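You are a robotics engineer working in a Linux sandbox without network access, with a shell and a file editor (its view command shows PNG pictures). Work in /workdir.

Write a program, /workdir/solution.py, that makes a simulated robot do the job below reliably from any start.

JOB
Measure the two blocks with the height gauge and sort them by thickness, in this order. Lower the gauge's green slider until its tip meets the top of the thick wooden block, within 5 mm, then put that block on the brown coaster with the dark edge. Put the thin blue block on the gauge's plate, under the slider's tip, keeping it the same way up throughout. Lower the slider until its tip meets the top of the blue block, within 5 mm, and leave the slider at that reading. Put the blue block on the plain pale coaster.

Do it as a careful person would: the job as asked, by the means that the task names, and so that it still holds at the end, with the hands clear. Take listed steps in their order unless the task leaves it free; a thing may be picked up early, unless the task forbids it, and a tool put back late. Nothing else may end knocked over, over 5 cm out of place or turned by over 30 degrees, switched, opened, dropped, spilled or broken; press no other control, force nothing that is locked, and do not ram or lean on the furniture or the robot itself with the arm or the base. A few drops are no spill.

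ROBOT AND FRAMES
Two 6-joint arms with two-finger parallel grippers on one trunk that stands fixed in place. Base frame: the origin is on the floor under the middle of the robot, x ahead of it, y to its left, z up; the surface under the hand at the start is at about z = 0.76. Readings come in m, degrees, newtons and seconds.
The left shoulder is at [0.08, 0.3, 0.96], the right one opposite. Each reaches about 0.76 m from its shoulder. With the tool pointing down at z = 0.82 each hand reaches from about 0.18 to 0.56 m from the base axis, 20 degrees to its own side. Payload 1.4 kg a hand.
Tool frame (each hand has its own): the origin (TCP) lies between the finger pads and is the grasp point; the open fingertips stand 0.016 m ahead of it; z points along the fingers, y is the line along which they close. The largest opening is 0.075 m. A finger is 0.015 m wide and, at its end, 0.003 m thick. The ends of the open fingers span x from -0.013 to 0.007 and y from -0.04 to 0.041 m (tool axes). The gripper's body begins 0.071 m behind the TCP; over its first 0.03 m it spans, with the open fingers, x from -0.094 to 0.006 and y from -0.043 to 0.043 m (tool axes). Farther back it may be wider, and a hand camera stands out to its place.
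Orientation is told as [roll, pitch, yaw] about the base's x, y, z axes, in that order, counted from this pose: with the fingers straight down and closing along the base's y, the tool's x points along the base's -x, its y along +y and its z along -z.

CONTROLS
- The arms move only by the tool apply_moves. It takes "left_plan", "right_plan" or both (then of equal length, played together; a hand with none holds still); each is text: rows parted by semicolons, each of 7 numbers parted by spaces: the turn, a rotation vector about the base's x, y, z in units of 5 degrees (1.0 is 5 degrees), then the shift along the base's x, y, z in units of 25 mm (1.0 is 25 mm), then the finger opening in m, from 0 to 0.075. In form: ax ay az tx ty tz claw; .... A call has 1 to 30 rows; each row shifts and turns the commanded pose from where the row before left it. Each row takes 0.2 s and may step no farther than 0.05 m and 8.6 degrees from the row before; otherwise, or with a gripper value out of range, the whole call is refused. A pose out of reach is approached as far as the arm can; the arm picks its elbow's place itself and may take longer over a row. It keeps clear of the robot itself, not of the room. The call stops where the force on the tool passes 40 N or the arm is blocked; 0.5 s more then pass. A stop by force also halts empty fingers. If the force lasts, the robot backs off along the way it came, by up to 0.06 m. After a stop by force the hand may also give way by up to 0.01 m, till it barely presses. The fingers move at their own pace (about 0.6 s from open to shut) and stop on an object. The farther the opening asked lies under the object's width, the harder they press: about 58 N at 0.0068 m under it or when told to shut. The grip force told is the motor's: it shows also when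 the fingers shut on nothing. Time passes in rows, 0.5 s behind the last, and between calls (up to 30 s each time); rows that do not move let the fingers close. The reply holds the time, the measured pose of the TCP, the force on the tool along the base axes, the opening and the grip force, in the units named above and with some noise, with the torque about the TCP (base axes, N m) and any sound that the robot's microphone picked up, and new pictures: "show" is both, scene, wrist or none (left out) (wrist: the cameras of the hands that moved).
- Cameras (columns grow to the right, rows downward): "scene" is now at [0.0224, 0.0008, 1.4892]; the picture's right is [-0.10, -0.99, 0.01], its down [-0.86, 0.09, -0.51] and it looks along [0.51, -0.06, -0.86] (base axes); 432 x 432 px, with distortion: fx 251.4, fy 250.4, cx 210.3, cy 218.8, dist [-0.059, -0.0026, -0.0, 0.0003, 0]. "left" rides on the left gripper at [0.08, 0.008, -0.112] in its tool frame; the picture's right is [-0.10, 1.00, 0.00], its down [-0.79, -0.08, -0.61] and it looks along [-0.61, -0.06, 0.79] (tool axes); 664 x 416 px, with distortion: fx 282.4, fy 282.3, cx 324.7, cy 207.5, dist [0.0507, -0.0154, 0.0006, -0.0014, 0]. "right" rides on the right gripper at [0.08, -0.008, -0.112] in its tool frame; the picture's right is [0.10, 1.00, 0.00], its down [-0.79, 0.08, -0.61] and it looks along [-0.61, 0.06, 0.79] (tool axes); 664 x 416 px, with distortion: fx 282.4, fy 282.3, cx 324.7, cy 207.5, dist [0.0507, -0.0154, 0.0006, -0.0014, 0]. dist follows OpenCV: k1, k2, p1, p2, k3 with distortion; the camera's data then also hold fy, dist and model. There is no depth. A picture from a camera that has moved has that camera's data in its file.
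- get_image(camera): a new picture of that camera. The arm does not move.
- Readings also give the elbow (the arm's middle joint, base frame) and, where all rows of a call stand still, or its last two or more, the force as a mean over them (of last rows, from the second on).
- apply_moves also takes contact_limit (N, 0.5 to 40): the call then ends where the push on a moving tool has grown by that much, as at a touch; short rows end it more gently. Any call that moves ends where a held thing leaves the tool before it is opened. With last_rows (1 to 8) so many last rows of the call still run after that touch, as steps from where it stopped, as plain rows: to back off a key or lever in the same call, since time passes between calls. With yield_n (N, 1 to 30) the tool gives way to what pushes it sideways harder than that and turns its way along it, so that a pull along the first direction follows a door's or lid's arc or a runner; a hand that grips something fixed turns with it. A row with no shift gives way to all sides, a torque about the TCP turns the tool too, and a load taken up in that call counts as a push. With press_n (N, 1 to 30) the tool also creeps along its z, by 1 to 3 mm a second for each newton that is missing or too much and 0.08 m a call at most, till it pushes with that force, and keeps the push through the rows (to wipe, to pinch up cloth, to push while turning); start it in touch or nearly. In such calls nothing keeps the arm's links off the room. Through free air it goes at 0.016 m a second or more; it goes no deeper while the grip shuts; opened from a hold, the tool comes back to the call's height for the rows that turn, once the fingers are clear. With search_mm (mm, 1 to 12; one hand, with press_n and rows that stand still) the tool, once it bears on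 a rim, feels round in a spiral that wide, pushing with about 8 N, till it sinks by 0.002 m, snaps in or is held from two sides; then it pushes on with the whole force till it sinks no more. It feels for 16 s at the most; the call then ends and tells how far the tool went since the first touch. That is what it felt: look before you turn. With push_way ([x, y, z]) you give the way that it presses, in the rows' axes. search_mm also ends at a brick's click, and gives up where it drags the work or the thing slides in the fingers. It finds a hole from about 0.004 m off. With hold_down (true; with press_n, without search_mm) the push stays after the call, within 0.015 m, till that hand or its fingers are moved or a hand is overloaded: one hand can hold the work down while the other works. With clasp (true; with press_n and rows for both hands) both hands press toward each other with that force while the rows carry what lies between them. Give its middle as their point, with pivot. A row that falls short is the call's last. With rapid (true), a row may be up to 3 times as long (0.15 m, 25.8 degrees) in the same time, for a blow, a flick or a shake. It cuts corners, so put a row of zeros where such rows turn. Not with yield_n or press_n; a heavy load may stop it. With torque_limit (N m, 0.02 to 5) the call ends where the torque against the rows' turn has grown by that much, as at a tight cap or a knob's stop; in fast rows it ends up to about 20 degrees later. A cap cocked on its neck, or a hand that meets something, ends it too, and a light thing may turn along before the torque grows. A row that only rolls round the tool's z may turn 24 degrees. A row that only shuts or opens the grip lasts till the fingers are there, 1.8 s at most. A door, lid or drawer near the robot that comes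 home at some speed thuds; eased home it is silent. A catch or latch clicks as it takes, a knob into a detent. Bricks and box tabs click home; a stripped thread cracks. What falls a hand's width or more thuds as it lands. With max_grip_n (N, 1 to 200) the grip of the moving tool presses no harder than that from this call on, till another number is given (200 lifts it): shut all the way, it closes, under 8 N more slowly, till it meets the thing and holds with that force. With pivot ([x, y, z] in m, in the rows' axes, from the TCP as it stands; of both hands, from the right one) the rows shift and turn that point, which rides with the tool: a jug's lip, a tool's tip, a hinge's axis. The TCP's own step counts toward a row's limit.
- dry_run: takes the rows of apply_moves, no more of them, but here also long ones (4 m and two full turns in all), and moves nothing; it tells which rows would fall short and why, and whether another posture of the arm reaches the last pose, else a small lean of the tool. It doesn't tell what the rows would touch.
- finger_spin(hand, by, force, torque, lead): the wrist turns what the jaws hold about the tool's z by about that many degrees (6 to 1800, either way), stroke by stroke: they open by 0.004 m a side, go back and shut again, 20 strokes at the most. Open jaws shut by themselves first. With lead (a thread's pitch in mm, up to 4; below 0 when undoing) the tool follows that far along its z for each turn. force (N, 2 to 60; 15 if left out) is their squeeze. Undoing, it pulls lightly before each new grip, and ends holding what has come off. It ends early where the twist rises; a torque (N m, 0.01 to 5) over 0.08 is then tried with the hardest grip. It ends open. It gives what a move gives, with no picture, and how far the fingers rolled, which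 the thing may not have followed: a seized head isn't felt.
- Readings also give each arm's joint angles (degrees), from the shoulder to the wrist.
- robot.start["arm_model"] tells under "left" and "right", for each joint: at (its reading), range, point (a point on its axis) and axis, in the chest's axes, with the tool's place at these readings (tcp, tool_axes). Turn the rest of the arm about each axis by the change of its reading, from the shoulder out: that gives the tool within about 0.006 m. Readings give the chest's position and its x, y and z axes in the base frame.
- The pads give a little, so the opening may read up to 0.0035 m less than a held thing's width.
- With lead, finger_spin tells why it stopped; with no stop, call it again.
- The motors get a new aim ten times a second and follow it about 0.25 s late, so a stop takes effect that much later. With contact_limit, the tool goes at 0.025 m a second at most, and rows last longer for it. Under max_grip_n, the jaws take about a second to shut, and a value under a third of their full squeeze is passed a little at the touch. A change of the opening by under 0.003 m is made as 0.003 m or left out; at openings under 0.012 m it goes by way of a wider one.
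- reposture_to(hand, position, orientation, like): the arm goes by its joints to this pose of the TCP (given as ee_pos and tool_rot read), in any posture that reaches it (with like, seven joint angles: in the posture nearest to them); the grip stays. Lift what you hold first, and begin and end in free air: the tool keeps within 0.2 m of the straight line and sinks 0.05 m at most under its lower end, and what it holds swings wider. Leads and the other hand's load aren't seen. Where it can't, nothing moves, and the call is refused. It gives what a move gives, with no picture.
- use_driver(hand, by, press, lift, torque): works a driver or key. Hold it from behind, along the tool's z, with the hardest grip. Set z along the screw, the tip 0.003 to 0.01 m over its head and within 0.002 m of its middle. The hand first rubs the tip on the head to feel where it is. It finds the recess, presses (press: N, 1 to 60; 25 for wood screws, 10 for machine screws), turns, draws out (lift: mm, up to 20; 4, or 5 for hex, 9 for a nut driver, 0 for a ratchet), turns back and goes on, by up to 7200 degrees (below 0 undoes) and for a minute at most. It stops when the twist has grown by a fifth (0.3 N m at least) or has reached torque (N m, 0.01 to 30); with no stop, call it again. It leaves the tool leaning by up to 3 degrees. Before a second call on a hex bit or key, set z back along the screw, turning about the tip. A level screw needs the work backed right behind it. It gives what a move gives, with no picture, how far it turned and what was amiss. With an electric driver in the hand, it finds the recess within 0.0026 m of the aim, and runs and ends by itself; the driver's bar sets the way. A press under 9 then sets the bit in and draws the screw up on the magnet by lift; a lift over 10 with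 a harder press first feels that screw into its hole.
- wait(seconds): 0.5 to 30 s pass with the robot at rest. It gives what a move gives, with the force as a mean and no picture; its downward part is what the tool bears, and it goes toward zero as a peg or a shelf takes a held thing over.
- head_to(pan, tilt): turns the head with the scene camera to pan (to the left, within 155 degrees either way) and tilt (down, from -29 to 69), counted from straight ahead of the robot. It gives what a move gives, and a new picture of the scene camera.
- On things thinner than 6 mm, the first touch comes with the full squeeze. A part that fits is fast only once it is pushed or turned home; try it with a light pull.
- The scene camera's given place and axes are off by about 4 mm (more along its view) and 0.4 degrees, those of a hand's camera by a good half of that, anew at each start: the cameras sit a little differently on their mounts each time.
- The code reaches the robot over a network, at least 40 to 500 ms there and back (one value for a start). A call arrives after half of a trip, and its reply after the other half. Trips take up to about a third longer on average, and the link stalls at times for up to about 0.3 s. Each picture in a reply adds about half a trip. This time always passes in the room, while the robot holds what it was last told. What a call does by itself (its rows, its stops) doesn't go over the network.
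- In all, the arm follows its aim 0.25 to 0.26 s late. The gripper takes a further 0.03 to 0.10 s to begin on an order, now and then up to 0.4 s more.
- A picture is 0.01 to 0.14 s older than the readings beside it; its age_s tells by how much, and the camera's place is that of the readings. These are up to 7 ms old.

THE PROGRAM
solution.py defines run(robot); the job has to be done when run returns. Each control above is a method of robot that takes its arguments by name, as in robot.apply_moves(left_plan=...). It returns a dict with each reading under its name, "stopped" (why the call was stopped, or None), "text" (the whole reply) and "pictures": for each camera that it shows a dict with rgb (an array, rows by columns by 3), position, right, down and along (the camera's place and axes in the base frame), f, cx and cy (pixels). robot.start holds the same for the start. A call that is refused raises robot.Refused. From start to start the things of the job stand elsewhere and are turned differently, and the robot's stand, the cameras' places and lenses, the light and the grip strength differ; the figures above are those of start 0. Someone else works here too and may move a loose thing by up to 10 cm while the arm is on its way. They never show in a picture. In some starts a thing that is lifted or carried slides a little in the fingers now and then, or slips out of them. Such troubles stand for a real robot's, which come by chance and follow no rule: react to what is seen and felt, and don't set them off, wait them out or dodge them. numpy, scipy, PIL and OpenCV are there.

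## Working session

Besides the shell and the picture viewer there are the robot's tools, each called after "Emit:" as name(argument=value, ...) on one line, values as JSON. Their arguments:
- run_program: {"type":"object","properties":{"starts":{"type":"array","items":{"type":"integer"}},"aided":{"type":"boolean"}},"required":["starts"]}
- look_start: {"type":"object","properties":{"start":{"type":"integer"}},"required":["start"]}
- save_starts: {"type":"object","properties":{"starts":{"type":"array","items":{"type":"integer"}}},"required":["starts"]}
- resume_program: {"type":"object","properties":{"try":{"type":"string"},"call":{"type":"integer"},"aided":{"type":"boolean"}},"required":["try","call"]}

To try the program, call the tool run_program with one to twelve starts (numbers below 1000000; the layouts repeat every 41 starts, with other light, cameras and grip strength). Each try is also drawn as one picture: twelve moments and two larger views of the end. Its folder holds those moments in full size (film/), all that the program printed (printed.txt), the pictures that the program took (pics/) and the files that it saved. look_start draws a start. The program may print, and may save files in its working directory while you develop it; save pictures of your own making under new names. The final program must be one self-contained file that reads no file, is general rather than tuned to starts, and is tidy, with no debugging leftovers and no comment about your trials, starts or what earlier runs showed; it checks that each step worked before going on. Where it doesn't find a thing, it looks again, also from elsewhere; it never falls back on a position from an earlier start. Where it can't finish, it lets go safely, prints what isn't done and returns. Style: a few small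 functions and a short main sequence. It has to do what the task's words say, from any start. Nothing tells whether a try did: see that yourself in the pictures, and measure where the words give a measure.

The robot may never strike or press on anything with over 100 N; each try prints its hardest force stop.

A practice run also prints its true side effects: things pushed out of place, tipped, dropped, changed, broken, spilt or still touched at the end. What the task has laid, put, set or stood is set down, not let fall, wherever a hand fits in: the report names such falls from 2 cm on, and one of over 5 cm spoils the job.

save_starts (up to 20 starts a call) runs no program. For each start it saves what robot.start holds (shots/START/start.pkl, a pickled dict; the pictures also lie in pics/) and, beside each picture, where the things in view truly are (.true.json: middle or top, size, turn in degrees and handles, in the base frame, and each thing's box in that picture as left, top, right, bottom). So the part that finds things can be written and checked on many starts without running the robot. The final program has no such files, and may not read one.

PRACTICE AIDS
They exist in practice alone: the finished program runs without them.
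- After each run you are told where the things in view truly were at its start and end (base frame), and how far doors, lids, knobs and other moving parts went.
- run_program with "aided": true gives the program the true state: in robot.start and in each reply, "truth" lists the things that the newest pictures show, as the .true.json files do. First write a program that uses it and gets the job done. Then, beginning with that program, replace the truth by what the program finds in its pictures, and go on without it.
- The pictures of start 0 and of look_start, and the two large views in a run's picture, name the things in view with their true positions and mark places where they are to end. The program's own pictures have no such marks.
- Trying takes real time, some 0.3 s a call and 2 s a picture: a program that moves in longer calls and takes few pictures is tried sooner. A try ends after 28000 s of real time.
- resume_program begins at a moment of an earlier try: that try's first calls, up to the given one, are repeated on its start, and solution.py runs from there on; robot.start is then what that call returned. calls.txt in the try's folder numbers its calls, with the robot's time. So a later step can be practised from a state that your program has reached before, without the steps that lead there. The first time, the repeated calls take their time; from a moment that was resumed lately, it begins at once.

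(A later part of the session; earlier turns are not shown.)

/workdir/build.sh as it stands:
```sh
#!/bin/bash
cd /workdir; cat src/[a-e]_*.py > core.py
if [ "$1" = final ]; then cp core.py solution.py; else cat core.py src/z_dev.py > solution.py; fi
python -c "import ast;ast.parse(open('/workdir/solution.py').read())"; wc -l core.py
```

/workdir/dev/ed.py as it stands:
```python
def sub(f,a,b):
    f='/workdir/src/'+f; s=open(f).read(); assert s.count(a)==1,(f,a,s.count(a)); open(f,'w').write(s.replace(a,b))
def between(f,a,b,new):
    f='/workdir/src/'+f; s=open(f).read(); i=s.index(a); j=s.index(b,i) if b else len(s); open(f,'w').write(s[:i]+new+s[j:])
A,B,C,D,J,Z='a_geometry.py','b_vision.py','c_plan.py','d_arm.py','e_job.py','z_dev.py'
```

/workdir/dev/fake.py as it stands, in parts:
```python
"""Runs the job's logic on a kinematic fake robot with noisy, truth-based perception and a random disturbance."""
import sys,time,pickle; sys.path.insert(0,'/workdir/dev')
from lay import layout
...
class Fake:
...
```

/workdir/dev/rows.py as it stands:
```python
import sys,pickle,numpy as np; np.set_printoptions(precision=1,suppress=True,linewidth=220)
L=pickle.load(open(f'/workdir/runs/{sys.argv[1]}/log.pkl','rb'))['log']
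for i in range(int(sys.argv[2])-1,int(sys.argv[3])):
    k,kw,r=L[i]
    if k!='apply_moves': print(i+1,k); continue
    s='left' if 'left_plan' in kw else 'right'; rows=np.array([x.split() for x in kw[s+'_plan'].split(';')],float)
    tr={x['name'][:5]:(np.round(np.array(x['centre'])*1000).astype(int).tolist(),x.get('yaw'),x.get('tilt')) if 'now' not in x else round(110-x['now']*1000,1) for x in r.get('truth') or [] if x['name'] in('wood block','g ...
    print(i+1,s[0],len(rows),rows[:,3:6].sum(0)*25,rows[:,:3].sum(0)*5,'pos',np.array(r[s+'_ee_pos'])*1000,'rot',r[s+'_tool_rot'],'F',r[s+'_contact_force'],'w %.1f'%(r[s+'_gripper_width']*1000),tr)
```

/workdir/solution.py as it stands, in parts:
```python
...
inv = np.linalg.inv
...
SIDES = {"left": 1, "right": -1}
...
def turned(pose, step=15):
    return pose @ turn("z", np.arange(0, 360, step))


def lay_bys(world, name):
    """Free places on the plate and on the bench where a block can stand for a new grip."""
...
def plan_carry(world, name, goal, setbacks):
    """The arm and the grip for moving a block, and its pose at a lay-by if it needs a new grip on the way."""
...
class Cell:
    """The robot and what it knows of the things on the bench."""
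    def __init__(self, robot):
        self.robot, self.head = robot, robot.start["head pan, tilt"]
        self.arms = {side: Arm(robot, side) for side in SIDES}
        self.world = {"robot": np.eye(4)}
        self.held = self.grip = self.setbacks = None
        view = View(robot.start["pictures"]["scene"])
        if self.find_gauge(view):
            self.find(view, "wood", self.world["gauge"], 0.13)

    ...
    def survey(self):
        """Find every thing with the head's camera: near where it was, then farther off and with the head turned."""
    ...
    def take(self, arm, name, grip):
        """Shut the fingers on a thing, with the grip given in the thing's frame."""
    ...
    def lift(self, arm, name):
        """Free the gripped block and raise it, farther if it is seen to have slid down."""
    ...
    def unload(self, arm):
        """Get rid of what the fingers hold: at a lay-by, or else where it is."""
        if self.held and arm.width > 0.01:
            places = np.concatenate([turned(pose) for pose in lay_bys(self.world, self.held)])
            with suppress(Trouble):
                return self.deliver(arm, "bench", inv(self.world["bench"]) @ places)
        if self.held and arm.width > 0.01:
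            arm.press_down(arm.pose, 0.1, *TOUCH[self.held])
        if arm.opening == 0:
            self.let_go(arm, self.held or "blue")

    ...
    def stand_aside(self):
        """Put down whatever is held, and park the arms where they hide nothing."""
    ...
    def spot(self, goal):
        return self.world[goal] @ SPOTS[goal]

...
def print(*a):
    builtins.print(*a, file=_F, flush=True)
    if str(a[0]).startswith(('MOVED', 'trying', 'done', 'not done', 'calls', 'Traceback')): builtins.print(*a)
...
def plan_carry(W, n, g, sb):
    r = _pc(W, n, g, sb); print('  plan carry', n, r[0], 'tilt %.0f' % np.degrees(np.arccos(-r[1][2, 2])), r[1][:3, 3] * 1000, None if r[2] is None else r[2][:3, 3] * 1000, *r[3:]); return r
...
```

```bash
cd /workdir; python dev/rows.py 022_start99 113 131 | sed "s/'wood ': ([^)]*), //" | cut -c1-220; grep -h "plan slide" runs/02[12]*/detail.txt | awk 'NR%3==2' | sort | uniq -c
```

```text
113 l 2 [ 9.  -6.5 -3.6] [0.3 0.2 0. ] pos [702.4 -64.4 924.7] rot [77.6, 0.1, -133.3] F [-13.8, 8.1, 2.8] w 45.2 {'gauge': 96.1, 'print': ([673, 38, 803], -47.0, 0)}
114 l 1 [0. 0. 0.] [0. 0. 0.] pos [702.6 -64.6 924.9] rot [77.3, 0.1, -133.4] F [-6.7, 4.8, 0.5] w 18.6 {'gauge': 95.4, 'print': ([673, 38, 803], -47.0, 0)}
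115 l 17 [  0.    0.  -81.4] [0. 0. 0.] pos [703.7 -63.6 844.5] rot [77.0, 0.2, -133.3] F [-17.1, 9.2, 6.6] w 18.6 {'gauge': 15.9, 'print': ([673, 38, 803], -47.0, 0)}
116 l 2 [ 0.  0. -5.] [0. 0. 0.] pos [703.1 -65.2 844.7] rot [77.1, 0.2, -133.4] F [-14.9, 10.2, 6.7] w 18.6 {'gauge': 15.9, 'print': ([673, 38, 803], -47.0, 0)}
117 l 2 [ 0.  0. -5.] [0. 0. 0.] pos [703.7 -65.5 844.4] rot [78.1, 0.5, -133.3] F [-18.8, 11.5, 8.5] w 18.6 {'gauge': 15.9, 'print': ([674, 38, 803], -46.0, 0)}
118 l 2 [ 0.  0. -5.] [0. 0. 0.] pos [705.4 -66.8 844.4] rot [78.9, 0.7, -133.3] F [-12.3, 7.6, 5.6] w 18.6 {'gauge': 15.9, 'print': ([675, 37, 803], -46.0, 0)}
119 l 2 [-2.8  2.2 -5. ] [ 0.7  1.6 -0.1] pos [705.5 -66.8 844.3] rot [78.8, 0.7, -133.2] F [-6.2, 3.8, 4.2] w 18.6 {'gauge': 15.9, 'print': ([675, 37, 803], -46.0, 0)}
120 l 2 [ 0.  0. -5.] [0. 0. 0.] pos [705.2 -66.9 843.5] rot [78.8, 0.7, -133.2] F [-18.7, 12.0, 9.3] w 18.6 {'gauge': 15.9, 'print': ([675, 37, 803], -46.0, 0)}
121 l 2 [ 0.  0. -5.] [0. 0. 0.] pos [705.4 -66.9 843.1] rot [79.0, 0.7, -133.2] F [-20.9, 13.1, 10.3] w 18.6 {'gauge': 15.9, 'print': ([675, 37, 803], -46.0, 0)}
122 l 2 [ 0.  0. -5.] [0. 0. 0.] pos [706.5 -67.3 843.1] rot [80.2, 0.9, -133.1] F [-19.0, 10.8, 9.8] w 18.6 {'gauge': 15.9, 'print': ([676, 36, 803], -46.0, 0)}
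123 l 3 [ 0.  0. 20.] [0. 0. 0.] pos [706.5 -67.2 845.8] rot [80.2, 0.9, -133.1] F [14.6, -8.9, 0.0] w 18.6 {'gauge': 16.0, 'print': ([676, 36, 803], -46.0, 0)}
124 l 1 [0. 0. 0.] [0. 0. 0.] pos [704.7 -67.  839.4] rot [78.4, 0.7, -133.4] F [10.7, -6.0, -3.0] w 45.2 {'gauge': 16.0, 'print': ([676, 36, 803], -46.0, 0)}
125 l 3 [-8.6  9.8  9.6] [-1.1 -1.4  0.3] pos [693.6 -58.  839.9] rot [78.8, 0.5, -133.3] F [7.4, -4.5, -2.4] w 45.5 {'gauge': 16.0, 'print': ([676, 36, 803], -46.0, 0)}
126 l 2 [2.4 1.  9.1] [-0.7 -1.3  0.2] pos [693.  -56.6 840.6] rot [79.0, 0.4, -133.2] F [6.0, -3.0, -2.9] w 45.5 {'gauge': 16.0, 'print': ([676, 36, 803], -46.0, 0)}
127 l 2 [ 3.  -0.4  8.4] [-0.5 -1.2  0.1] pos [693.2 -56.3 841. ] rot [79.0, 0.4, -133.2] F [3.9, -1.8, -4.4] w 45.5 {'gauge': 16.0, 'print': ([676, 36, 803], -46.0, 0)}
128 l 2 [ 2.8 -0.7  8. ] [-0.5 -1.2  0.1] pos [696.  -56.1 846.4] rot [79.6, 0.5, -133.1] F [-8.3, 4.2, 1.3] w 45.5 {'gauge': 16.0, 'print': ([676, 36, 803], -46.0, 0)}
129 l 3 [-14.2  12.5   7. ] [-0.1 -0.7 -0. ] pos [683.4 -43.3 850.9] rot [80.1, 0.7, -132.9] F [6.3, -3.8, -3.9] w 45.5 {'gauge': 16.0, 'print': ([676, 36, 803], -46.0, 0)}
130 l 5 [-22.8  20.1   8.9] [ 0.1 -0.2 -0.2] pos [660.2 -22.6 860.7] rot [80.1, 0.6, -132.7] F [6.1, -3.4, -4.2] w 45.5 {'gauge': 16.0, 'print': ([676, 36, 803], -46.0, 0)}
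131 l 24 [-84.8 156.6  72.8] [-41.3  73.7  40.9] pos [576.4 134.2 939.7] rot [3.6, -47.2, -47.0] F [3.4, -0.4, -1.5] w 45.5 {'gauge': 16.0, 'print': ([676, 36, 803], -46.0, 0)}
      1   plan slide left [ 0.5  0.  -0.9] [ 95.  -44.   25.5]
      3   plan slide left [ 0.7  0.  -0.7] [ 95.  -44.   25.5]
      2   plan slide left [ 0.7  0.  -0.7] [30.  0. 25.]
      1   plan slide left [ 0.8  0.3 -0.5] [ 95.  -46.1  25.5]
      1   plan slide left [ 0.9  0.  -0.4] [30.  0. 25.]
      1   plan slide left [ 0.9  0.  -0.5] [ 95.  -44.   25.5]
      2   plan slide left [ 0.9  0.  -0.5] [30.  0. 25.]
      4   plan slide left [ 1.   0.  -0.3] [ 95.  -44.   25.5]
      1   plan slide right [ 0.4  0.7 -0.6] [ 95.  -49.7  25.5]
```

```bash
cd /workdir; python - <<'E'
import sys; sys.path.insert(0,'/workdir/dev')
from ed import *
sub(J,'''        if self.held and arm.width > 0.01:
            places = np.concatenate([turned(pose) for pose in lay_bys(self.world, self.held)])
            with suppress(Trouble):''','''        places = [pose for spot in lay_bys(self.world, self.held) for pose in turned(spot)] if self.held else []
        if places and arm.width > 0.01:
            with suppress(Trouble):''')
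sub(J,'''        self.held = self.grip = self.setbacks = None
''','''        self.held = self.grip = None
        self.setbacks = {side: [] for side in SIDES}
''')
E
./build.sh final; cp -r src /tmp/src_022; awk 'length>120' solution.py | wc -l; grep -n "truth\|open(\|pickle\|print(" solution.py; python - <<'E'
import ast,re
src=open('/workdir/solution.py').read(); t=ast.parse(src)
names=[n.name for n in ast.walk(t) if isinstance(n,(ast.FunctionDef,ast.ClassDef))]+[x.id for n in t.body if isinstance(n,ast.Assign) for tg in n.targets for x in ast.walk(tg) if isinstance(x,ast.Name)]
print('unused:',[n for n in set(names) if len(re.findall(r'\b'+n+r'\b',src))<2])
print(sorted(((n.end_lineno-n.lineno+1,n.name) for n in ast.walk(t) if isinstance(n,ast.FunctionDef)),reverse=True)[:8])
E
cat > /tmp/ul.py <<'E'
import sys; sys.argv=['x']; __name__='m'; exec(open('/workdir/dev/fake.py').read())
R=Fake(6,1,'none'); c=Cell(R); c.setbacks={s:[] for s in SIDES}; c.survey(); side,g,_=plan_carry(c.world,'wood',c.spot('brown'),c.setbacks); a=c.arms[side]
c.take(a,'wood',g); c.lift(a,'wood'); c.stand_aside(); builtins.print(R.log,R.held,(inv(R.T['gauge'])@R.T['wood'])[:3,3])
E
python /tmp/ul.py
```

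```text
1051 core.py
0
987:            print("trying again:", trouble)
1051:    print("not done: " + "; ".join(step[0] for step in steps) if steps else "done")
unused: ['run']
[(29, 'outline'), (28, 'deliver'), (25, 'refine'), (25, 'look'), (24, 'plan_carry'), (23, 'posture'), (21, 'put'), (19, 'plan_route')]
[] None [-0.04880917  0.00464248  0.035     ]
```

```bash
cd /workdir; python -c "
import random; random.seed(); s=random.sample(range(1000,999999),12); print(s,[x%41 for x in s])"; md5sum solution.py
```

```text
[383725, 252351, 668399, 186867, 147825, 755798, 766637, 164182, 160926, 619014, 635138, 573605] [6, 37, 17, 30, 20, 4, 19, 18, 1, 37, 7, 15]
1286cdafd5d7e9814b5f1b9fca2a2607  solution.py
```

Emit:
run_program(starts=[383725,252351,668399,186867,147825,755798,766637,164182,160926,619014,635138,573605])

```text
start 383725: the program ran to its end; ended at 389 s after 166 calls; force stops 0; side effects: none; picture: runs/023_start383725/film.png
truly, at the start (base frame, m): gauge slider middle [0.579, -0.021, 0.926], slid to 0.0015 (shut 0.0, open 0.109); wood block middle [0.523, 0.042, 0.842], turned -135.0 degrees; coaster middle [0.46, -0.163, 0.765], turned -135.0 degrees; printed mounting block middle [0.418, -0.039, 0.768], turned -56.0 degrees; gauge plate top [0.527, 0.039, 0.795], turned -135.0 degrees; birch coaster blank middle [0.346, -0.276, 0.764], turned -52.0 degrees; whip finisher middle [0.438, -0.343, 0.764], turned -131.0 degrees; resin head fly middle [0.454, -0.428, 0.775], turned -135.0 degrees; dubbing pick middle [0.328, -0.442, 0.764], turned -140.0 degrees; bead head hook middle [0.528, -0.224, 0.762], turned 135.0 degrees; cork pad middle [0.467, -0.438, 0.766], turned -135.0 degrees; resin head fly middle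 [0.474, -0.448, 0.775], turned -135.0 degrees; ultraviolet torch switch middle [0.575, -0.337, 0.792], turned to -18.0 degrees (shut -18.0, open 18.0); ultraviolet torch middle [0.576, -0.336, 0.773], turned -60.0 degrees; gauge clear button middle [0.437, 0.058, 0.778], slid to -0.0 (shut 0.0, open 0.003); blue block hole neck middle [0.418, -0.039, 0.771], slid to -0.0 (shut 0.0, open 0.005)
truly, at the end (base frame, m): gauge slider middle [0.579, -0.021, 0.834], slid to 0.0927 (shut 0.0, open 0.109); wood block middle [0.467, -0.159, 0.817], turned -135.0 degrees; coaster middle [0.46, -0.162, 0.765], turned -135.0 degrees; printed mounting block middle [0.349, -0.28, 0.776], turned -60.0 degrees; gauge plate top [0.527, 0.039, 0.795], turned -135.0 degrees; birch coaster blank middle [0.346, -0.276, 0.764], turned -52.0 degrees; fly reel middle [0.281, -0.536, 0.783], turned -135.0 degrees; line winder crank middle [0.317, -0.685, 0.854], turned to 0.0 degrees (shut 0.0, open 360.0); fly reel middle [0.19, -0.628, 0.783], turned -135.0 degrees; line winder zero button middle [0.272, -0.668, 0.792], slid to -0.0 (shut 0.0, open 0.003); dubbing pick middle [0.328, -0.442, 0.764], turned -140.0 degrees; line winder supply spool middle [0.431, -0.672, 0.854], turned to 0.0 degrees (shut 0.0, open 360.0); line winder cradle middle [0.424, -0.594, 0.794], turned to 0.0 degrees (shut 0.0, open 360.0); resin head fly middle [0.454, -0.428, 0.775], turned -135.0 degrees; resin head fly middle [0.474, -0.448, 0.775], turned -135.0 degrees; cork pad middle [0.467, -0.438, 0.766], turned -135.0 degrees
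truly, parts that move: gauge slider slides from 0 (shut) to 109 (open) mm: 1.5 at the start, 1.5 to 94.2 on the way, 92.7 at the end; ultraviolet torch switch turns from -18 (shut) to 18 (open) degrees: -18 at the start, -18 to -18 on the way, -18 at the end; gauge clear button slides from 0 (shut) to 3 (open) mm: -0 at the start, -0 to -0 on the way, -0 at the end; blue block hole neck slides from 0 (shut) to 5 (open) mm: -0 at the start, -0 to -0 on the way, 0 at the end; line winder crank turns from 0 (shut) to 360 (open) degrees: 0 at the start, 0 to 0 on the way, 0 at the end; line winder cradle turns from 0 (shut) to 360 (open) degrees: 0 at the start, 0 to 0 on the way, 0 at the end; line winder supply spool turns from 0 (shut) to 360 (open) degrees: 0 at the start, 0 to 0 on the way, 0 at the end; rotary vise crank turns from 0 (shut) to 360 (open) degrees: 0 at the start, 0 to 0 on the way, 0 at the end
done

start 252351: the program ran to its end; ended at 434 s after 168 calls; force stops 0; side effects: none; picture: runs/023_start252351/film.png
truly, at the start (base frame, m): gauge slider middle [0.579, -0.021, 0.926], slid to 0.0015 (shut 0.0, open 0.109); wood block middle [0.523, 0.042, 0.842], turned -135.0 degrees; coaster middle [0.465, -0.148, 0.765], turned 32.0 degrees; printed mounting block middle [0.348, -0.037, 0.768], turned 95.0 degrees; gauge plate top [0.527, 0.039, 0.795], turned -135.0 degrees; birch coaster blank middle [0.366, -0.274, 0.764], turned -60.0 degrees; whip finisher middle [0.438, -0.343, 0.764], turned -131.0 degrees; resin head fly middle [0.454, -0.428, 0.775], turned -135.0 degrees; dubbing pick middle [0.328, -0.442, 0.764], turned -140.0 degrees; bead head hook middle [0.528, -0.224, 0.762], turned 135.0 degrees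; cork pad middle [0.467, -0.438, 0.766], turned -135.0 degrees; resin head fly middle [0.474, -0.448, 0.775], turned -135.0 degrees; ultraviolet torch switch middle [0.575, -0.337, 0.792], turned to -18.0 degrees (shut -18.0, open 18.0); ultraviolet torch middle [0.576, -0.336, 0.773], turned -60.0 degrees; bead head hook middle [0.571, -0.182, 0.762], turned 135.0 degrees; gauge clear button middle [0.437, 0.058, 0.778], slid to -0.0 (shut 0.0, open 0.003)
truly, at the end (base frame, m): gauge slider middle [0.579, -0.021, 0.834], slid to 0.0931 (shut 0.0, open 0.109); wood block middle [0.47, -0.145, 0.817], turned -135.0 degrees; coaster middle [0.465, -0.147, 0.765], turned 32.0 degrees; printed mounting block middle [0.369, -0.279, 0.776], turned 135.0 degrees; gauge plate top [0.527, 0.039, 0.795], turned -135.0 degrees; birch coaster blank middle [0.366, -0.275, 0.764], turned -60.0 degrees; fly reel middle [0.281, -0.536, 0.783], turned -135.0 degrees; line winder crank middle [0.317, -0.685, 0.854], turned to 0.0 degrees (shut 0.0, open 360.0); fly reel middle [0.19, -0.628, 0.783], turned -135.0 degrees; line winder zero button middle [0.272, -0.668, 0.792], slid to -0.0 (shut 0.0, open 0.003); dubbing pick middle [0.328, -0.442, 0.764], turned -140.0 degrees; line winder supply spool middle [0.431, -0.672, 0.854], turned to 0.0 degrees (shut 0.0, open 360.0); line winder cradle middle [0.424, -0.594, 0.794], turned to 0.0 degrees (shut 0.0, open 360.0); resin head fly middle [0.454, -0.428, 0.775], turned -135.0 degrees; resin head fly middle [0.474, -0.448, 0.775], turned -135.0 degrees; cork pad middle [0.467, -0.438, 0.766], turned -135.0 degrees
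truly, parts that move: gauge slider slides from 0 (shut) to 109 (open) mm: 1.5 at the start, 1.5 to 94.2 on the way, 93.1 at the end; ultraviolet torch switch turns from -18 (shut) to 18 (open) degrees: -18 at the start, -18 to -18 on the way, -18 at the end; gauge clear button slides from 0 (shut) to 3 (open) mm: -0 at the start, -0 to -0 on the way, -0 at the end; line winder crank turns from 0 (shut) to 360 (open) degrees: 0 at the start, 0 to 0 on the way, 0 at the end; line winder cradle turns from 0 (shut) to 360 (open) degrees: 0 at the start, 0 to 0 on the way, 0 at the end; line winder supply spool turns from 0 (shut) to 360 (open) degrees: 0 at the start, 0 to 0 on the way, 0 at the end; rotary vise crank turns from 0 (shut) to 360 (open) degrees: 0 at the start, 0 to 0 on the way, 0 at the end; rotary vise cam lever turns from 0 (shut) to 70 (open) degrees: 70 at the start, 70 to 70 on the way, 70 at the end
done

start 668399: the program ran to its end; ended at 458 s after 174 calls; force stops 0; side effects: none; picture: runs/023_start668399/film.png
truly, at the start (base frame, m): gauge slider middle [0.721, -0.021, 0.926], slid to 0.0015 (shut 0.0, open 0.109); wood block middle [0.665, 0.042, 0.842], turned -135.0 degrees; coaster middle [0.558, -0.227, 0.765], turned -18.0 degrees; printed mounting block middle [0.525, -0.018, 0.768], turned -38.0 degrees; gauge plate top [0.668, 0.039, 0.795], turned -135.0 degrees; birch coaster blank middle [0.382, -0.264, 0.764], turned 104.0 degrees; dubbing pick middle [0.469, -0.442, 0.764], turned -140.0 degrees; whip finisher middle [0.58, -0.343, 0.764], turned -131.0 degrees; fly reel middle [0.423, -0.536, 0.783], turned -135.0 degrees; cork pad middle [0.608, -0.438, 0.766], turned -135.0 degrees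; bead head hook middle [0.67, -0.224, 0.762], turned 135.0 degrees; gauge clear button middle [0.579, 0.058, 0.778], slid to -0.0 (shut 0.0, open 0.003); blue block hole neck middle [0.525, -0.018, 0.771], slid to -0.0 (shut 0.0, open 0.005); wax applicator middle [0.141, -0.481, 0.78], turned -135.0 degrees; ultraviolet torch middle [0.718, -0.336, 0.773], turned -60.0 degrees; line wax tin middle [0.212, -0.566, 0.77], turned -135.0 degrees
truly, at the end (base frame, m): gauge slider middle [0.725, -0.022, 0.834], slid to 0.0929 (shut 0.0, open 0.109); wood block middle [0.567, -0.226, 0.817], turned -134.0 degrees; coaster middle [0.559, -0.227, 0.765], turned -18.0 degrees; printed mounting block middle [0.382, -0.269, 0.776], turned -62.0 degrees; gauge plate top [0.672, 0.037, 0.795], turned -134.0 degrees; birch coaster blank middle [0.382, -0.265, 0.764], turned 104.0 degrees; wax applicator middle [0.141, -0.481, 0.78], turned -135.0 degrees; line wax tin middle [0.212, -0.566, 0.77], turned -135.0 degrees; fly reel middle [0.331, -0.628, 0.783], turned -135.0 degrees; fly reel middle [0.423, -0.536, 0.783], turned -135.0 degrees; line winder zero button middle [0.414, -0.668, 0.792], slid to -0.0 (shut 0.0, open 0.003); line winder crank middle [0.459, -0.685, 0.854], turned to 0.0 degrees (shut 0.0, open 360.0); dubbing pick middle [0.469, -0.442, 0.764], turned -140.0 degrees; line winder cradle middle [0.566, -0.594, 0.794], turned to 0.0 degrees (shut 0.0, open 360.0); line winder supply spool middle [0.573, -0.672, 0.854], turned to 0.0 degrees (shut 0.0, open 360.0)
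truly, parts that move: gauge slider slides from 0 (shut) to 109 (open) mm: 1.5 at the start, 1.5 to 94.1 on the way, 92.9 at the end; gauge clear button slides from 0 (shut) to 3 (open) mm: -0 at the start, -0 to -0 on the way, -0 at the end; blue block hole neck slides from 0 (shut) to 5 (open) mm: -0 at the start, -0 to -0 on the way, 0 at the end; line winder cradle turns from 0 (shut) to 360 (open) degrees: 0 at the start, 0 to 0 on the way, 0 at the end; line winder crank turns from 0 (shut) to 360 (open) degrees: 0 at the start, 0 to 0 on the way, 0 at the end; line winder supply spool turns from 0 (shut) to 360 (open) degrees: 0 at the start, 0 to 0 on the way, 0 at the end; rotary vise crank turns from 0 (shut) to 360 (open) degrees: 0 at the start, 0 to 0 on the way, 0 at the end; rotary vise cam lever turns from 0 (shut) to 70 (open) degrees: 70 at the start, 70 to 70 on the way, 70 at the end
done

start 186867: the program ran to its end; ended at 425 s after 170 calls; force stops 0; side effects: none; picture: runs/023_start186867/film.png
truly, at the start (base frame, m): gauge slider middle [0.615, 0.014, 0.926], slid to 0.0015 (shut 0.0, open 0.109); wood block middle [0.559, 0.078, 0.842], turned -135.0 degrees; coaster middle [0.453, -0.189, 0.765], turned 148.0 degrees; printed mounting block middle [0.419, -0.074, 0.768], turned -122.0 degrees; birch coaster blank middle [0.273, -0.134, 0.764], turned -34.0 degrees; dubbing pick middle [0.363, -0.406, 0.764], turned -140.0 degrees; fly reel middle [0.317, -0.501, 0.783], turned -135.0 degrees; whip finisher middle [0.474, -0.308, 0.764], turned -131.0 degrees; resin head fly middle [0.489, -0.393, 0.775], turned -135.0 degrees; line wax tin middle [0.106, -0.53, 0.77], turned -135.0 degrees; cork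 pad middle [0.502, -0.403, 0.766], turned -135.0 degrees; fly reel middle [0.225, -0.593, 0.783], turned -135.0 degrees; resin head fly middle [0.509, -0.412, 0.775], turned -135.0 degrees; gauge clear button middle [0.473, 0.093, 0.778], slid to -0.0 (shut 0.0, open 0.003); line winder cradle middle [0.459, -0.559, 0.794], turned to 0.0 degrees (shut 0.0, open 360.0); bead head hook middle [0.564, -0.189, 0.762], turned 135.0 degrees
truly, at the end (base frame, m): gauge slider middle [0.618, 0.012, 0.834], slid to 0.0931 (shut 0.0, open 0.109); wood block middle [0.463, -0.187, 0.817], turned -135.0 degrees; coaster middle [0.454, -0.188, 0.765], turned 148.0 degrees; printed mounting block middle [0.274, -0.135, 0.776], turned -164.0 degrees; gauge plate top [0.565, 0.071, 0.795], turned -134.0 degrees; birch coaster blank middle [0.273, -0.135, 0.764], turned -34.0 degrees; fly reel middle [0.225, -0.593, 0.783], turned -135.0 degrees; fly reel middle [0.317, -0.501, 0.783], turned -135.0 degrees; line winder crank middle [0.352, -0.65, 0.854], turned to 0.0 degrees (shut 0.0, open 360.0); line wax tin middle [0.106, -0.53, 0.77], turned -135.0 degrees; line winder zero button middle [0.307, -0.633, 0.792], slid to -0.0 (shut 0.0, open 0.003); dubbing pick middle [0.363, -0.406, 0.764], turned -140.0 degrees; line winder supply spool middle [0.467, -0.636, 0.854], turned to 0.0 degrees (shut 0.0, open 360.0); line winder cradle middle [0.459, -0.559, 0.794], turned to 0.0 degrees (shut 0.0, open 360.0); resin head fly middle [0.489, -0.393, 0.775], turned -135.0 degrees; resin head fly middle [0.509, -0.412, 0.775], turned -135.0 degrees
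truly, parts that move: gauge slider slides from 0 (shut) to 109 (open) mm: 1.5 at the start, 1.5 to 94.2 on the way, 93.1 at the end; gauge clear button slides from 0 (shut) to 3 (open) mm: -0 at the start, -0 to -0 on the way, -0 at the end; line winder cradle turns from 0 (shut) to 360 (open) degrees: 0 at the start, 0 to 0 on the way, 0 at the end; line winder crank turns from 0 (shut) to 360 (open) degrees: 0 at the start, 0 to 0 on the way, 0 at the end; ultraviolet torch switch turns from -18 (shut) to 18 (open) degrees: -18 at the start, -18 to -18 on the way, -18 at the end; line winder supply spool turns from 0 (shut) to 360 (open) degrees: 0 at the start, 0 to 0 on the way, 0 at the end; rotary vise crank turns from 0 (shut) to 360 (open) degrees: 0 at the start, 0 to 0 on the way, 0 at the end; rotary vise cam lever turns from 0 (shut) to 70 (open) degrees: 70 at the start, 70 to 70 on the way, 70 at the end
done

start 147825: the program ran to its end; ended at 434 s after 178 calls; force stops 0; side effects: none; picture: runs/023_start147825/film.png
truly, at the start (base frame, m): gauge slider middle [0.574, 0.245, 0.926], slid to 0.0015 (shut 0.0, open 0.109); wood block middle [0.49, 0.25, 0.842], turned -90.0 degrees; coaster middle [0.603, -0.022, 0.765], turned -80.0 degrees; printed mounting block middle [0.429, 0.111, 0.768], turned -140.0 degrees; gauge plate top [0.495, 0.25, 0.795], turned -90.0 degrees; birch coaster blank middle [0.545, -0.156, 0.764], turned 90.0 degrees; gauge clear button middle [0.418, 0.2, 0.778], slid to -0.0 (shut 0.0, open 0.003); height gauge middle [0.53, 0.25, 0.89], turned -90.0 degrees; blue block hole neck middle [0.429, 0.111, 0.771], slid to 0.0 (shut 0.0, open 0.005); wax applicator middle [0.49, -0.49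, 0.78], turned -90.0 degrees; line wax tin middle [0.6, -0.5, 0.77], turned -90.0 degrees; bead head hook middle [0.682, 0.185, 0.762], turned -180.0 degrees; dubbing pick middle [0.694, -0.23, 0.764], turned -95.0 degrees; bobbin holder middle [0.715, 0.361, 0.767], turned -80.0 degrees; fly reel middle [0.728, -0.33, 0.783], turned -90.0 degrees; bead head hook middle [0.682, 0.125, 0.762], turned -180.0 degrees
truly, at the end (base frame, m): gauge slider middle [0.575, 0.245, 0.833], slid to 0.0937 (shut 0.0, open 0.109); wood block middle [0.612, -0.019, 0.817], turned -151.0 degrees; coaster middle [0.603, -0.022, 0.765], turned -80.0 degrees; printed mounting block middle [0.55, -0.157, 0.776], turned 149.0 degrees; gauge plate top [0.495, 0.25, 0.795], turned -90.0 degrees; birch coaster blank middle [0.545, -0.156, 0.764], turned 90.0 degrees; wax applicator middle [0.49, -0.49, 0.78], turned -90.0 degrees; gauge clear button middle [0.419, 0.2, 0.778], slid to -0.0 (shut 0.0, open 0.003)
truly, parts that move: gauge slider slides from 0 (shut) to 109 (open) mm: 1.5 at the start, 1.5 to 94.2 on the way, 93.7 at the end; gauge clear button slides from 0 (shut) to 3 (open) mm: -0 at the start, -0 to -0 on the way, -0 at the end; blue block hole neck slides from 0 (shut) to 5 (open) mm: 0 at the start, 0 to 0 on the way, 0 at the end; rotary vise crank turns from 0 (shut) to 360 (open) degrees: 0 at the start, 0 to 0 on the way, 0 at the end; ultraviolet torch switch turns from -18 (shut) to 18 (open) degrees: -18 at the start, -18 to -18 on the way, -18 at the end; rotary vise cam lever turns from 0 (shut) to 70 (open) degrees: 70 at the start, 70 to 70 on the way, 70 at the end
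done

start 755798: the program ran to its end; ended at 395 s after 166 calls; force stops 0; side effects: none; picture: runs/023_start755798/film.png
truly, at the start (base frame, m): gauge slider middle [0.544, -0.056, 0.926], slid to 0.0015 (shut 0.0, open 0.109); wood block middle [0.488, 0.007, 0.842], turned -135.0 degrees; coaster middle [0.438, -0.17, 0.765], turned 114.0 degrees; printed mounting block middle [0.332, -0.096, 0.768], turned 179.0 degrees; gauge plate top [0.491, 0.004, 0.795], turned -135.0 degrees; birch coaster blank middle [0.25, -0.296, 0.764], turned -143.0 degrees; whip finisher middle [0.403, -0.378, 0.764], turned -131.0 degrees; bead head hook middle [0.493, -0.259, 0.762], turned 135.0 degrees; ultraviolet torch switch middle [0.539, -0.372, 0.792], turned to -18.0 degrees (shut -18.0, open 18.0); ultraviolet torch middle [0.541, -0.371, 0.773], turned -60.0 degrees; bead head hook middle [0.535, -0.217, 0.762], turned 135.0 degrees; resin head fly middle [0.419, -0.463, 0.775], turned -135.0 degrees; cork pad middle [0.431, -0.474, 0.766], turned -135.0 degrees; resin head fly middle [0.438, -0.483, 0.775], turned -135.0 degrees; dubbing pick middle [0.293, -0.477, 0.764], turned -140.0 degrees; blue block hole neck middle [0.332, -0.096, 0.771], slid to -0.0 (shut 0.0, open 0.005)
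truly, at the end (base frame, m): gauge slider middle [0.544, -0.056, 0.834], slid to 0.0932 (shut 0.0, open 0.109); wood block middle [0.445, -0.17, 0.817], turned -134.0 degrees; coaster middle [0.438, -0.17, 0.765], turned 114.0 degrees; printed mounting block middle [0.254, -0.299, 0.776], turned -165.0 degrees; gauge plate top [0.491, 0.004, 0.795], turned -135.0 degrees; birch coaster blank middle [0.25, -0.296, 0.764], turned -143.0 degrees; fly reel middle [0.246, -0.571, 0.783], turned -135.0 degrees; dubbing pick middle [0.293, -0.477, 0.764], turned -140.0 degrees; line winder crank middle [0.282, -0.72, 0.854], turned to 0.0 degrees (shut 0.0, open 360.0); fly reel middle [0.154, -0.663, 0.783], turned -135.0 degrees; line winder zero button middle [0.237, -0.704, 0.792], slid to -0.0 (shut 0.0, open 0.003); line winder cradle middle [0.389, -0.629, 0.794], turned to 0.0 degrees (shut 0.0, open 360.0); line winder supply spool middle [0.396, -0.707, 0.854], turned to 0.0 degrees (shut 0.0, open 360.0); resin head fly middle [0.419, -0.463, 0.775], turned -135.0 degrees; resin head fly middle [0.438, -0.483, 0.775], turned -135.0 degrees; cork pad middle [0.431, -0.474, 0.766], turned -135.0 degrees
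truly, parts that move: gauge slider slides from 0 (shut) to 109 (open) mm: 1.5 at the start, 1.5 to 94.2 on the way, 93.2 at the end; ultraviolet torch switch turns from -18 (shut) to 18 (open) degrees: -18 at the start, -18 to -18 on the way, -18 at the end; blue block hole neck slides from 0 (shut) to 5 (open) mm: -0 at the start, -0 to -0 on the way, 0 at the end; line winder crank turns from 0 (shut) to 360 (open) degrees: 0 at the start, 0 to 0 on the way, 0 at the end; line winder supply spool turns from 0 (shut) to 360 (open) degrees: 0 at the start, 0 to 0 on the way, 0 at the end; line winder cradle turns from 0 (shut) to 360 (open) degrees: 0 at the start, 0 to 0 on the way, 0 at the end; rotary vise crank turns from 0 (shut) to 360 (open) degrees: 0 at the start, 0 to 0 on the way, 0 at the end; rotary vise cam lever turns from 0 (shut) to 70 (open) degrees: 70 at the start, 70 to 70 on the way, 70 at the end
done

start 766637: the program ran to its end; ended at 424 s after 169 calls; force stops 0; side effects: none; picture: runs/023_start766637/film.png
truly, at the start (base frame, m): gauge slider middle [0.65, -0.021, 0.926], slid to 0.0015 (shut 0.0, open 0.109); wood block middle [0.594, 0.042, 0.842], turned -135.0 degrees; coaster middle [0.535, -0.133, 0.765], turned -97.0 degrees; printed mounting block middle [0.468, -0.038, 0.768], turned -132.0 degrees; gauge plate top [0.598, 0.039, 0.795], turned -135.0 degrees; birch coaster blank middle [0.361, -0.22, 0.764], turned 14.0 degrees; whip finisher middle [0.509, -0.343, 0.764], turned -131.0 degrees; dubbing pick middle [0.399, -0.442, 0.764], turned -140.0 degrees; resin head fly middle [0.525, -0.428, 0.775], turned -135.0 degrees; cork pad middle [0.537, -0.438, 0.766], turned -135.0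 degrees; resin head fly middle [0.544, -0.448, 0.775], turned -135.0 degrees; bead head hook middle [0.599, -0.224, 0.762], turned 135.0 degrees; fly reel middle [0.352, -0.536, 0.783], turned -135.0 degrees; ultraviolet torch middle [0.647, -0.336, 0.773], turned -60.0 degrees; gauge clear button middle [0.508, 0.058, 0.778], slid to -0.0 (shut 0.0, open 0.003); bead head hook middle [0.641, -0.182, 0.762], turned 135.0 degrees
truly, at the end (base frame, m): gauge slider middle [0.65, -0.021, 0.834], slid to 0.0932 (shut 0.0, open 0.109); wood block middle [0.541, -0.13, 0.817], turned -147.0 degrees; coaster middle [0.535, -0.133, 0.765], turned -97.0 degrees; printed mounting block middle [0.364, -0.22, 0.776], turned -150.0 degrees; gauge plate top [0.598, 0.039, 0.795], turned -135.0 degrees; birch coaster blank middle [0.361, -0.22, 0.764], turned 14.0 degrees; line wax tin middle [0.141, -0.566, 0.77], turned -135.0 degrees; fly reel middle [0.26, -0.628, 0.783], turned -135.0 degrees; fly reel middle [0.352, -0.536, 0.783], turned -135.0 degrees; line winder crank middle [0.388, -0.685, 0.854], turned to 0.0 degrees (shut 0.0, open 360.0); line winder zero button middle [0.343, -0.668, 0.792], slid to -0.0 (shut 0.0, open 0.003); dubbing pick middle [0.399, -0.442, 0.764], turned -140.0 degrees; line winder cradle middle [0.495, -0.594, 0.794], turned to 0.0 degrees (shut 0.0, open 360.0); line winder supply spool middle [0.502, -0.672, 0.854], turned to 0.0 degrees (shut 0.0, open 360.0); resin head fly middle [0.525, -0.428, 0.775], turned -135.0 degrees; resin head fly middle [0.544, -0.448, 0.775], turned -135.0 degrees
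truly, parts that move: gauge slider slides from 0 (shut) to 109 (open) mm: 1.5 at the start, 1.5 to 94.1 on the way, 93.2 at the end; gauge clear button slides from 0 (shut) to 3 (open) mm: -0 at the start, -0 to -0 on the way, -0 at the end; blue block hole neck slides from 0 (shut) to 5 (open) mm: -0 at the start, -0 to -0 on the way, 0 at the end; line winder cradle turns from 0 (shut) to 360 (open) degrees: 0 at the start, 0 to 0 on the way, 0 at the end; line winder crank turns from 0 (shut) to 360 (open) degrees: 0 at the start, 0 to 0 on the way, 0 at the end; line winder supply spool turns from 0 (shut) to 360 (open) degrees: 0 at the start, 0 to 0 on the way, 0 at the end; rotary vise crank turns from 0 (shut) to 360 (open) degrees: 0 at the start, 0 to 0 on the way, 0 at the end; rotary vise cam lever turns from 0 (shut) to 70 (open) degrees: 70 at the start, 70 to 70 on the way, 70 at the end
done

start 164182: the program ran to its end; ended at 493 s after 213 calls; force stops 0; side effects: none; picture: runs/023_start164182/film.png
truly, at the start (base frame, m): gauge slider middle [0.721, -0.021, 0.926], slid to 0.0015 (shut 0.0, open 0.109); wood block middle [0.665, 0.042, 0.842], turned -135.0 degrees; coaster middle [0.542, -0.253, 0.765], turned -96.0 degrees; printed mounting block middle [0.537, -0.027, 0.768], turned 125.0 degrees; gauge plate top [0.668, 0.039, 0.795], turned -135.0 degrees; birch coaster blank middle [0.457, -0.128, 0.764], turned 101.0 degrees; dubbing pick middle [0.469, -0.442, 0.764], turned -140.0 degrees; whip finisher middle [0.58, -0.343, 0.764], turned -131.0 degrees; fly reel middle [0.423, -0.536, 0.783], turned -135.0 degrees; cork pad middle [0.608, -0.438, 0.766], turned -135.0 degrees; bead head hook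 middle [0.67, -0.224, 0.762], turned 135.0 degrees; wax applicator middle [0.141, -0.481, 0.78], turned -135.0 degrees; blue block hole neck middle [0.537, -0.027, 0.771], slid to -0.0 (shut 0.0, open 0.005); ultraviolet torch middle [0.718, -0.336, 0.773], turned -60.0 degrees; line wax tin middle [0.212, -0.566, 0.77], turned -135.0 degrees; line winder cradle middle [0.566, -0.594, 0.794], turned to 0.0 degrees (shut 0.0, open 360.0)
truly, at the end (base frame, m): gauge slider middle [0.724, -0.023, 0.834], slid to 0.0928 (shut 0.0, open 0.109); wood block middle [0.55, -0.25, 0.817], turned -149.0 degrees; coaster middle [0.541, -0.253, 0.765], turned -96.0 degrees; printed mounting block middle [0.46, -0.129, 0.776], turned 135.0 degrees; gauge plate top [0.671, 0.037, 0.795], turned -134.0 degrees; birch coaster blank middle [0.458, -0.128, 0.764], turned 101.0 degrees; wax applicator middle [0.141, -0.481, 0.78], turned -135.0 degrees; line wax tin middle [0.212, -0.566, 0.77], turned -135.0 degrees; fly reel middle [0.331, -0.628, 0.783], turned -135.0 degrees; fly reel middle [0.423, -0.536, 0.783], turned -135.0 degrees; line winder zero button middle [0.414, -0.668, 0.792], slid to -0.0 (shut 0.0, open 0.003); line winder crank middle [0.459, -0.685, 0.854], turned to 0.0 degrees (shut 0.0, open 360.0); dubbing pick middle [0.469, -0.442, 0.764], turned -140.0 degrees; line winder cradle middle [0.566, -0.594, 0.794], turned to 0.0 degrees (shut 0.0, open 360.0); line winder supply spool middle [0.573, -0.672, 0.854], turned to 0.0 degrees (shut 0.0, open 360.0)
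truly, parts that move: gauge slider slides from 0 (shut) to 109 (open) mm: 1.5 at the start, 1.4 to 94.1 on the way, 92.8 at the end; blue block hole neck slides from 0 (shut) to 5 (open) mm: -0 at the start, -0 to -0 on the way, 0 at the end; line winder cradle turns from 0 (shut) to 360 (open) degrees: 0 at the start, 0 to 0 on the way, 0 at the end; line winder crank turns from 0 (shut) to 360 (open) degrees: 0 at the start, 0 to 0 on the way, 0 at the end; line winder supply spool turns from 0 (shut) to 360 (open) degrees: 0 at the start, 0 to 0 on the way, 0 at the end; rotary vise crank turns from 0 (shut) to 360 (open) degrees: 0 at the start, 0 to 0 on the way, 0 at the end; rotary vise cam lever turns from 0 (shut) to 70 (open) degrees: 70 at the start, 70 to 70 on the way, 70 at the end; drying wheel clip disc turns from 0 (shut) to 360 (open) degrees: -0 at the start, -0 to -0 on the way, -0 at the end
trying again: blue is no longer where it was
done

start 160926: the program ran to its end; ended at 428 s after 179 calls; force stops 0; side effects: none; picture: runs/023_start160926/film.png
truly, at the start (base frame, m): gauge slider middle [0.65, -0.021, 0.926], slid to 0.0015 (shut 0.0, open 0.109); wood block middle [0.594, 0.042, 0.842], turned -135.0 degrees; coaster middle [0.53, -0.163, 0.765], turned -135.0 degrees; printed mounting block middle [0.443, -0.021, 0.768], turned -155.0 degrees; gauge plate top [0.598, 0.039, 0.795], turned -135.0 degrees; birch coaster blank middle [0.369, -0.147, 0.764], turned -168.0 degrees; whip finisher middle [0.509, -0.343, 0.764], turned -131.0 degrees; dubbing pick middle [0.399, -0.442, 0.764], turned -140.0 degrees; resin head fly middle [0.525, -0.428, 0.775], turned -135.0 degrees; cork pad middle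 [0.537, -0.438, 0.766], turned -135.0 degrees; resin head fly middle [0.544, -0.448, 0.775], turned -135.0 degrees; bead head hook middle [0.599, -0.224, 0.762], turned 135.0 degrees; fly reel middle [0.352, -0.536, 0.783], turned -135.0 degrees; ultraviolet torch middle [0.647, -0.336, 0.773], turned -60.0 degrees; gauge clear button middle [0.508, 0.058, 0.778], slid to -0.0 (shut 0.0, open 0.003); bead head hook middle [0.641, -0.182, 0.762], turned 135.0 degrees
truly, at the end (base frame, m): gauge slider middle [0.654, -0.023, 0.834], slid to 0.0931 (shut 0.0, open 0.109); wood block middle [0.536, -0.162, 0.817], turned -150.0 degrees; coaster middle [0.531, -0.162, 0.765], turned -135.0 degrees; printed mounting block middle [0.37, -0.149, 0.776], turned -151.0 degrees; gauge plate top [0.601, 0.036, 0.795], turned -134.0 degrees; birch coaster blank middle [0.369, -0.147, 0.764], turned -168.0 degrees; line wax tin middle [0.141, -0.566, 0.77], turned -135.0 degrees; fly reel middle [0.26, -0.628, 0.783], turned -135.0 degrees; fly reel middle [0.352, -0.536, 0.783], turned -135.0 degrees; line winder crank middle [0.388, -0.685, 0.854], turned to 0.0 degrees (shut 0.0, open 360.0); line winder zero button middle [0.343, -0.668, 0.792], slid to -0.0 (shut 0.0, open 0.003); dubbing pick middle [0.399, -0.442, 0.764], turned -140.0 degrees; line winder supply spool middle [0.502, -0.672, 0.854], turned to 0.0 degrees (shut 0.0, open 360.0); line winder cradle middle [0.495, -0.594, 0.794], turned to 0.0 degrees (shut 0.0, open 360.0); resin head fly middle [0.525, -0.428, 0.775], turned -135.0 degrees; resin head fly middle [0.544, -0.448, 0.775], turned -135.0 degrees
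truly, parts that move: gauge slider slides from 0 (shut) to 109 (open) mm: 1.5 at the start, 1.1 to 94.1 on the way, 93.1 at the end; gauge clear button slides from 0 (shut) to 3 (open) mm: -0 at the start, -0 to -0 on the way, -0 at the end; blue block hole neck slides from 0 (shut) to 5 (open) mm: -0 at the start, -0 to -0 on the way, 0 at the end; line winder cradle turns from 0 (shut) to 360 (open) degrees: 0 at the start, 0 to 0 on the way, 0 at the end; line winder crank turns from 0 (shut) to 360 (open) degrees: 0 at the start, 0 to 0 on the way, 0 at the end; line winder supply spool turns from 0 (shut) to 360 (open) degrees: 0 at the start, 0 to 0 on the way, 0 at the end; rotary vise crank turns from 0 (shut) to 360 (open) degrees: 0 at the start, 0 to 0 on the way, 0 at the end; rotary vise cam lever turns from 0 (shut) to 70 (open) degrees: 70 at the start, 70 to 70 on the way, 70 at the end
trying again: blue is no longer where it was
done

start 619014: the program ran to its end; ended at 401 s after 168 calls; force stops 0; side effects: none; picture: runs/023_start619014/film.png
truly, at the start (base frame, m): gauge slider middle [0.579, -0.021, 0.926], slid to 0.0015 (shut 0.0, open 0.109); wood block middle [0.523, 0.042, 0.842], turned -135.0 degrees; coaster middle [0.465, -0.148, 0.765], turned 32.0 degrees; printed mounting block middle [0.348, -0.037, 0.768], turned 95.0 degrees; gauge plate top [0.527, 0.039, 0.795], turned -135.0 degrees; birch coaster blank middle [0.366, -0.274, 0.764], turned -60.0 degrees; whip finisher middle [0.438, -0.343, 0.764], turned -131.0 degrees; resin head fly middle [0.454, -0.428, 0.775], turned -135.0 degrees; dubbing pick middle [0.328, -0.442, 0.764], turned -140.0 degrees; bead head hook middle [0.528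, -0.224, 0.762], turned 135.0 degrees; cork pad middle [0.467, -0.438, 0.766], turned -135.0 degrees; resin head fly middle [0.474, -0.448, 0.775], turned -135.0 degrees; ultraviolet torch switch middle [0.575, -0.337, 0.792], turned to -18.0 degrees (shut -18.0, open 18.0); ultraviolet torch middle [0.576, -0.336, 0.773], turned -60.0 degrees; gauge clear button middle [0.437, 0.058, 0.778], slid to -0.0 (shut 0.0, open 0.003); hook hone middle [0.58, -0.509, 0.768], turned -55.0 degrees
truly, at the end (base frame, m): gauge slider middle [0.579, -0.021, 0.834], slid to 0.0932 (shut 0.0, open 0.109); wood block middle [0.477, -0.142, 0.817], turned -150.0 degrees; coaster middle [0.465, -0.147, 0.765], turned 32.0 degrees; printed mounting block middle [0.37, -0.277, 0.776], turned 121.0 degrees; gauge plate top [0.527, 0.039, 0.795], turned -135.0 degrees; birch coaster blank middle [0.366, -0.274, 0.764], turned -60.0 degrees; fly reel middle [0.281, -0.536, 0.783], turned -135.0 degrees; fly reel middle [0.19, -0.628, 0.783], turned -135.0 degrees; line winder crank middle [0.317, -0.685, 0.854], turned to 0.0 degrees (shut 0.0, open 360.0); line winder zero button middle [0.272, -0.668, 0.792], slid to -0.0 (shut 0.0, open 0.003); dubbing pick middle [0.328, -0.442, 0.764], turned -140.0 degrees; line winder cradle middle [0.424, -0.594, 0.794], turned to 0.0 degrees (shut 0.0, open 360.0); line winder supply spool middle [0.431, -0.672, 0.854], turned to 0.0 degrees (shut 0.0, open 360.0); resin head fly middle [0.454, -0.428, 0.775], turned -135.0 degrees; resin head fly middle [0.474, -0.448, 0.775], turned -135.0 degrees; cork pad middle [0.467, -0.438, 0.766], turned -135.0 degrees
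truly, parts that move: gauge slider slides from 0 (shut) to 109 (open) mm: 1.5 at the start, 1.5 to 94.2 on the way, 93.2 at the end; ultraviolet torch switch turns from -18 (shut) to 18 (open) degrees: -18 at the start, -18 to -18 on the way, -18 at the end; gauge clear button slides from 0 (shut) to 3 (open) mm: -0 at the start, -0 to -0 on the way, -0 at the end; line winder cradle turns from 0 (shut) to 360 (open) degrees: 0 at the start, 0 to 0 on the way, 0 at the end; line winder crank turns from 0 (shut) to 360 (open) degrees: 0 at the start, 0 to 0 on the way, 0 at the end; line winder supply spool turns from 0 (shut) to 360 (open) degrees: 0 at the start, 0 to 0 on the way, 0 at the end; rotary vise crank turns from 0 (shut) to 360 (open) degrees: 0 at the start, 0 to 0 on the way, 0 at the end; rotary vise cam lever turns from 0 (shut) to 70 (open) degrees: 70 at the start, 70 to 70 on the way, 70 at the end
done

start 635138: the program ran to its end; ended at 391 s after 164 calls; force stops 0; side effects: none; picture: runs/023_start635138/film.png
truly, at the start (base frame, m): gauge slider middle [0.579, -0.021, 0.926], slid to 0.0015 (shut 0.0, open 0.109); wood block middle [0.523, 0.042, 0.842], turned -135.0 degrees; coaster middle [0.428, -0.213, 0.765], turned 141.0 degrees; printed mounting block middle [0.375, -0.012, 0.768], turned 36.0 degrees; gauge plate top [0.527, 0.039, 0.795], turned -135.0 degrees; birch coaster blank middle [0.22, -0.199, 0.764], turned -18.0 degrees; whip finisher middle [0.438, -0.343, 0.764], turned -131.0 degrees; resin head fly middle [0.454, -0.428, 0.775], turned -135.0 degrees; dubbing pick middle [0.328, -0.442, 0.764], turned -140.0 degrees; bead head hook middle [0.528, -0.224, 0.762], turned 135.0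 degrees; cork pad middle [0.467, -0.438, 0.766], turned -135.0 degrees; resin head fly middle [0.474, -0.448, 0.775], turned -135.0 degrees; ultraviolet torch switch middle [0.575, -0.337, 0.792], turned to -18.0 degrees (shut -18.0, open 18.0); ultraviolet torch middle [0.576, -0.336, 0.773], turned -60.0 degrees; gauge clear button middle [0.437, 0.058, 0.778], slid to -0.0 (shut 0.0, open 0.003); hook hone middle [0.58, -0.509, 0.768], turned -55.0 degrees
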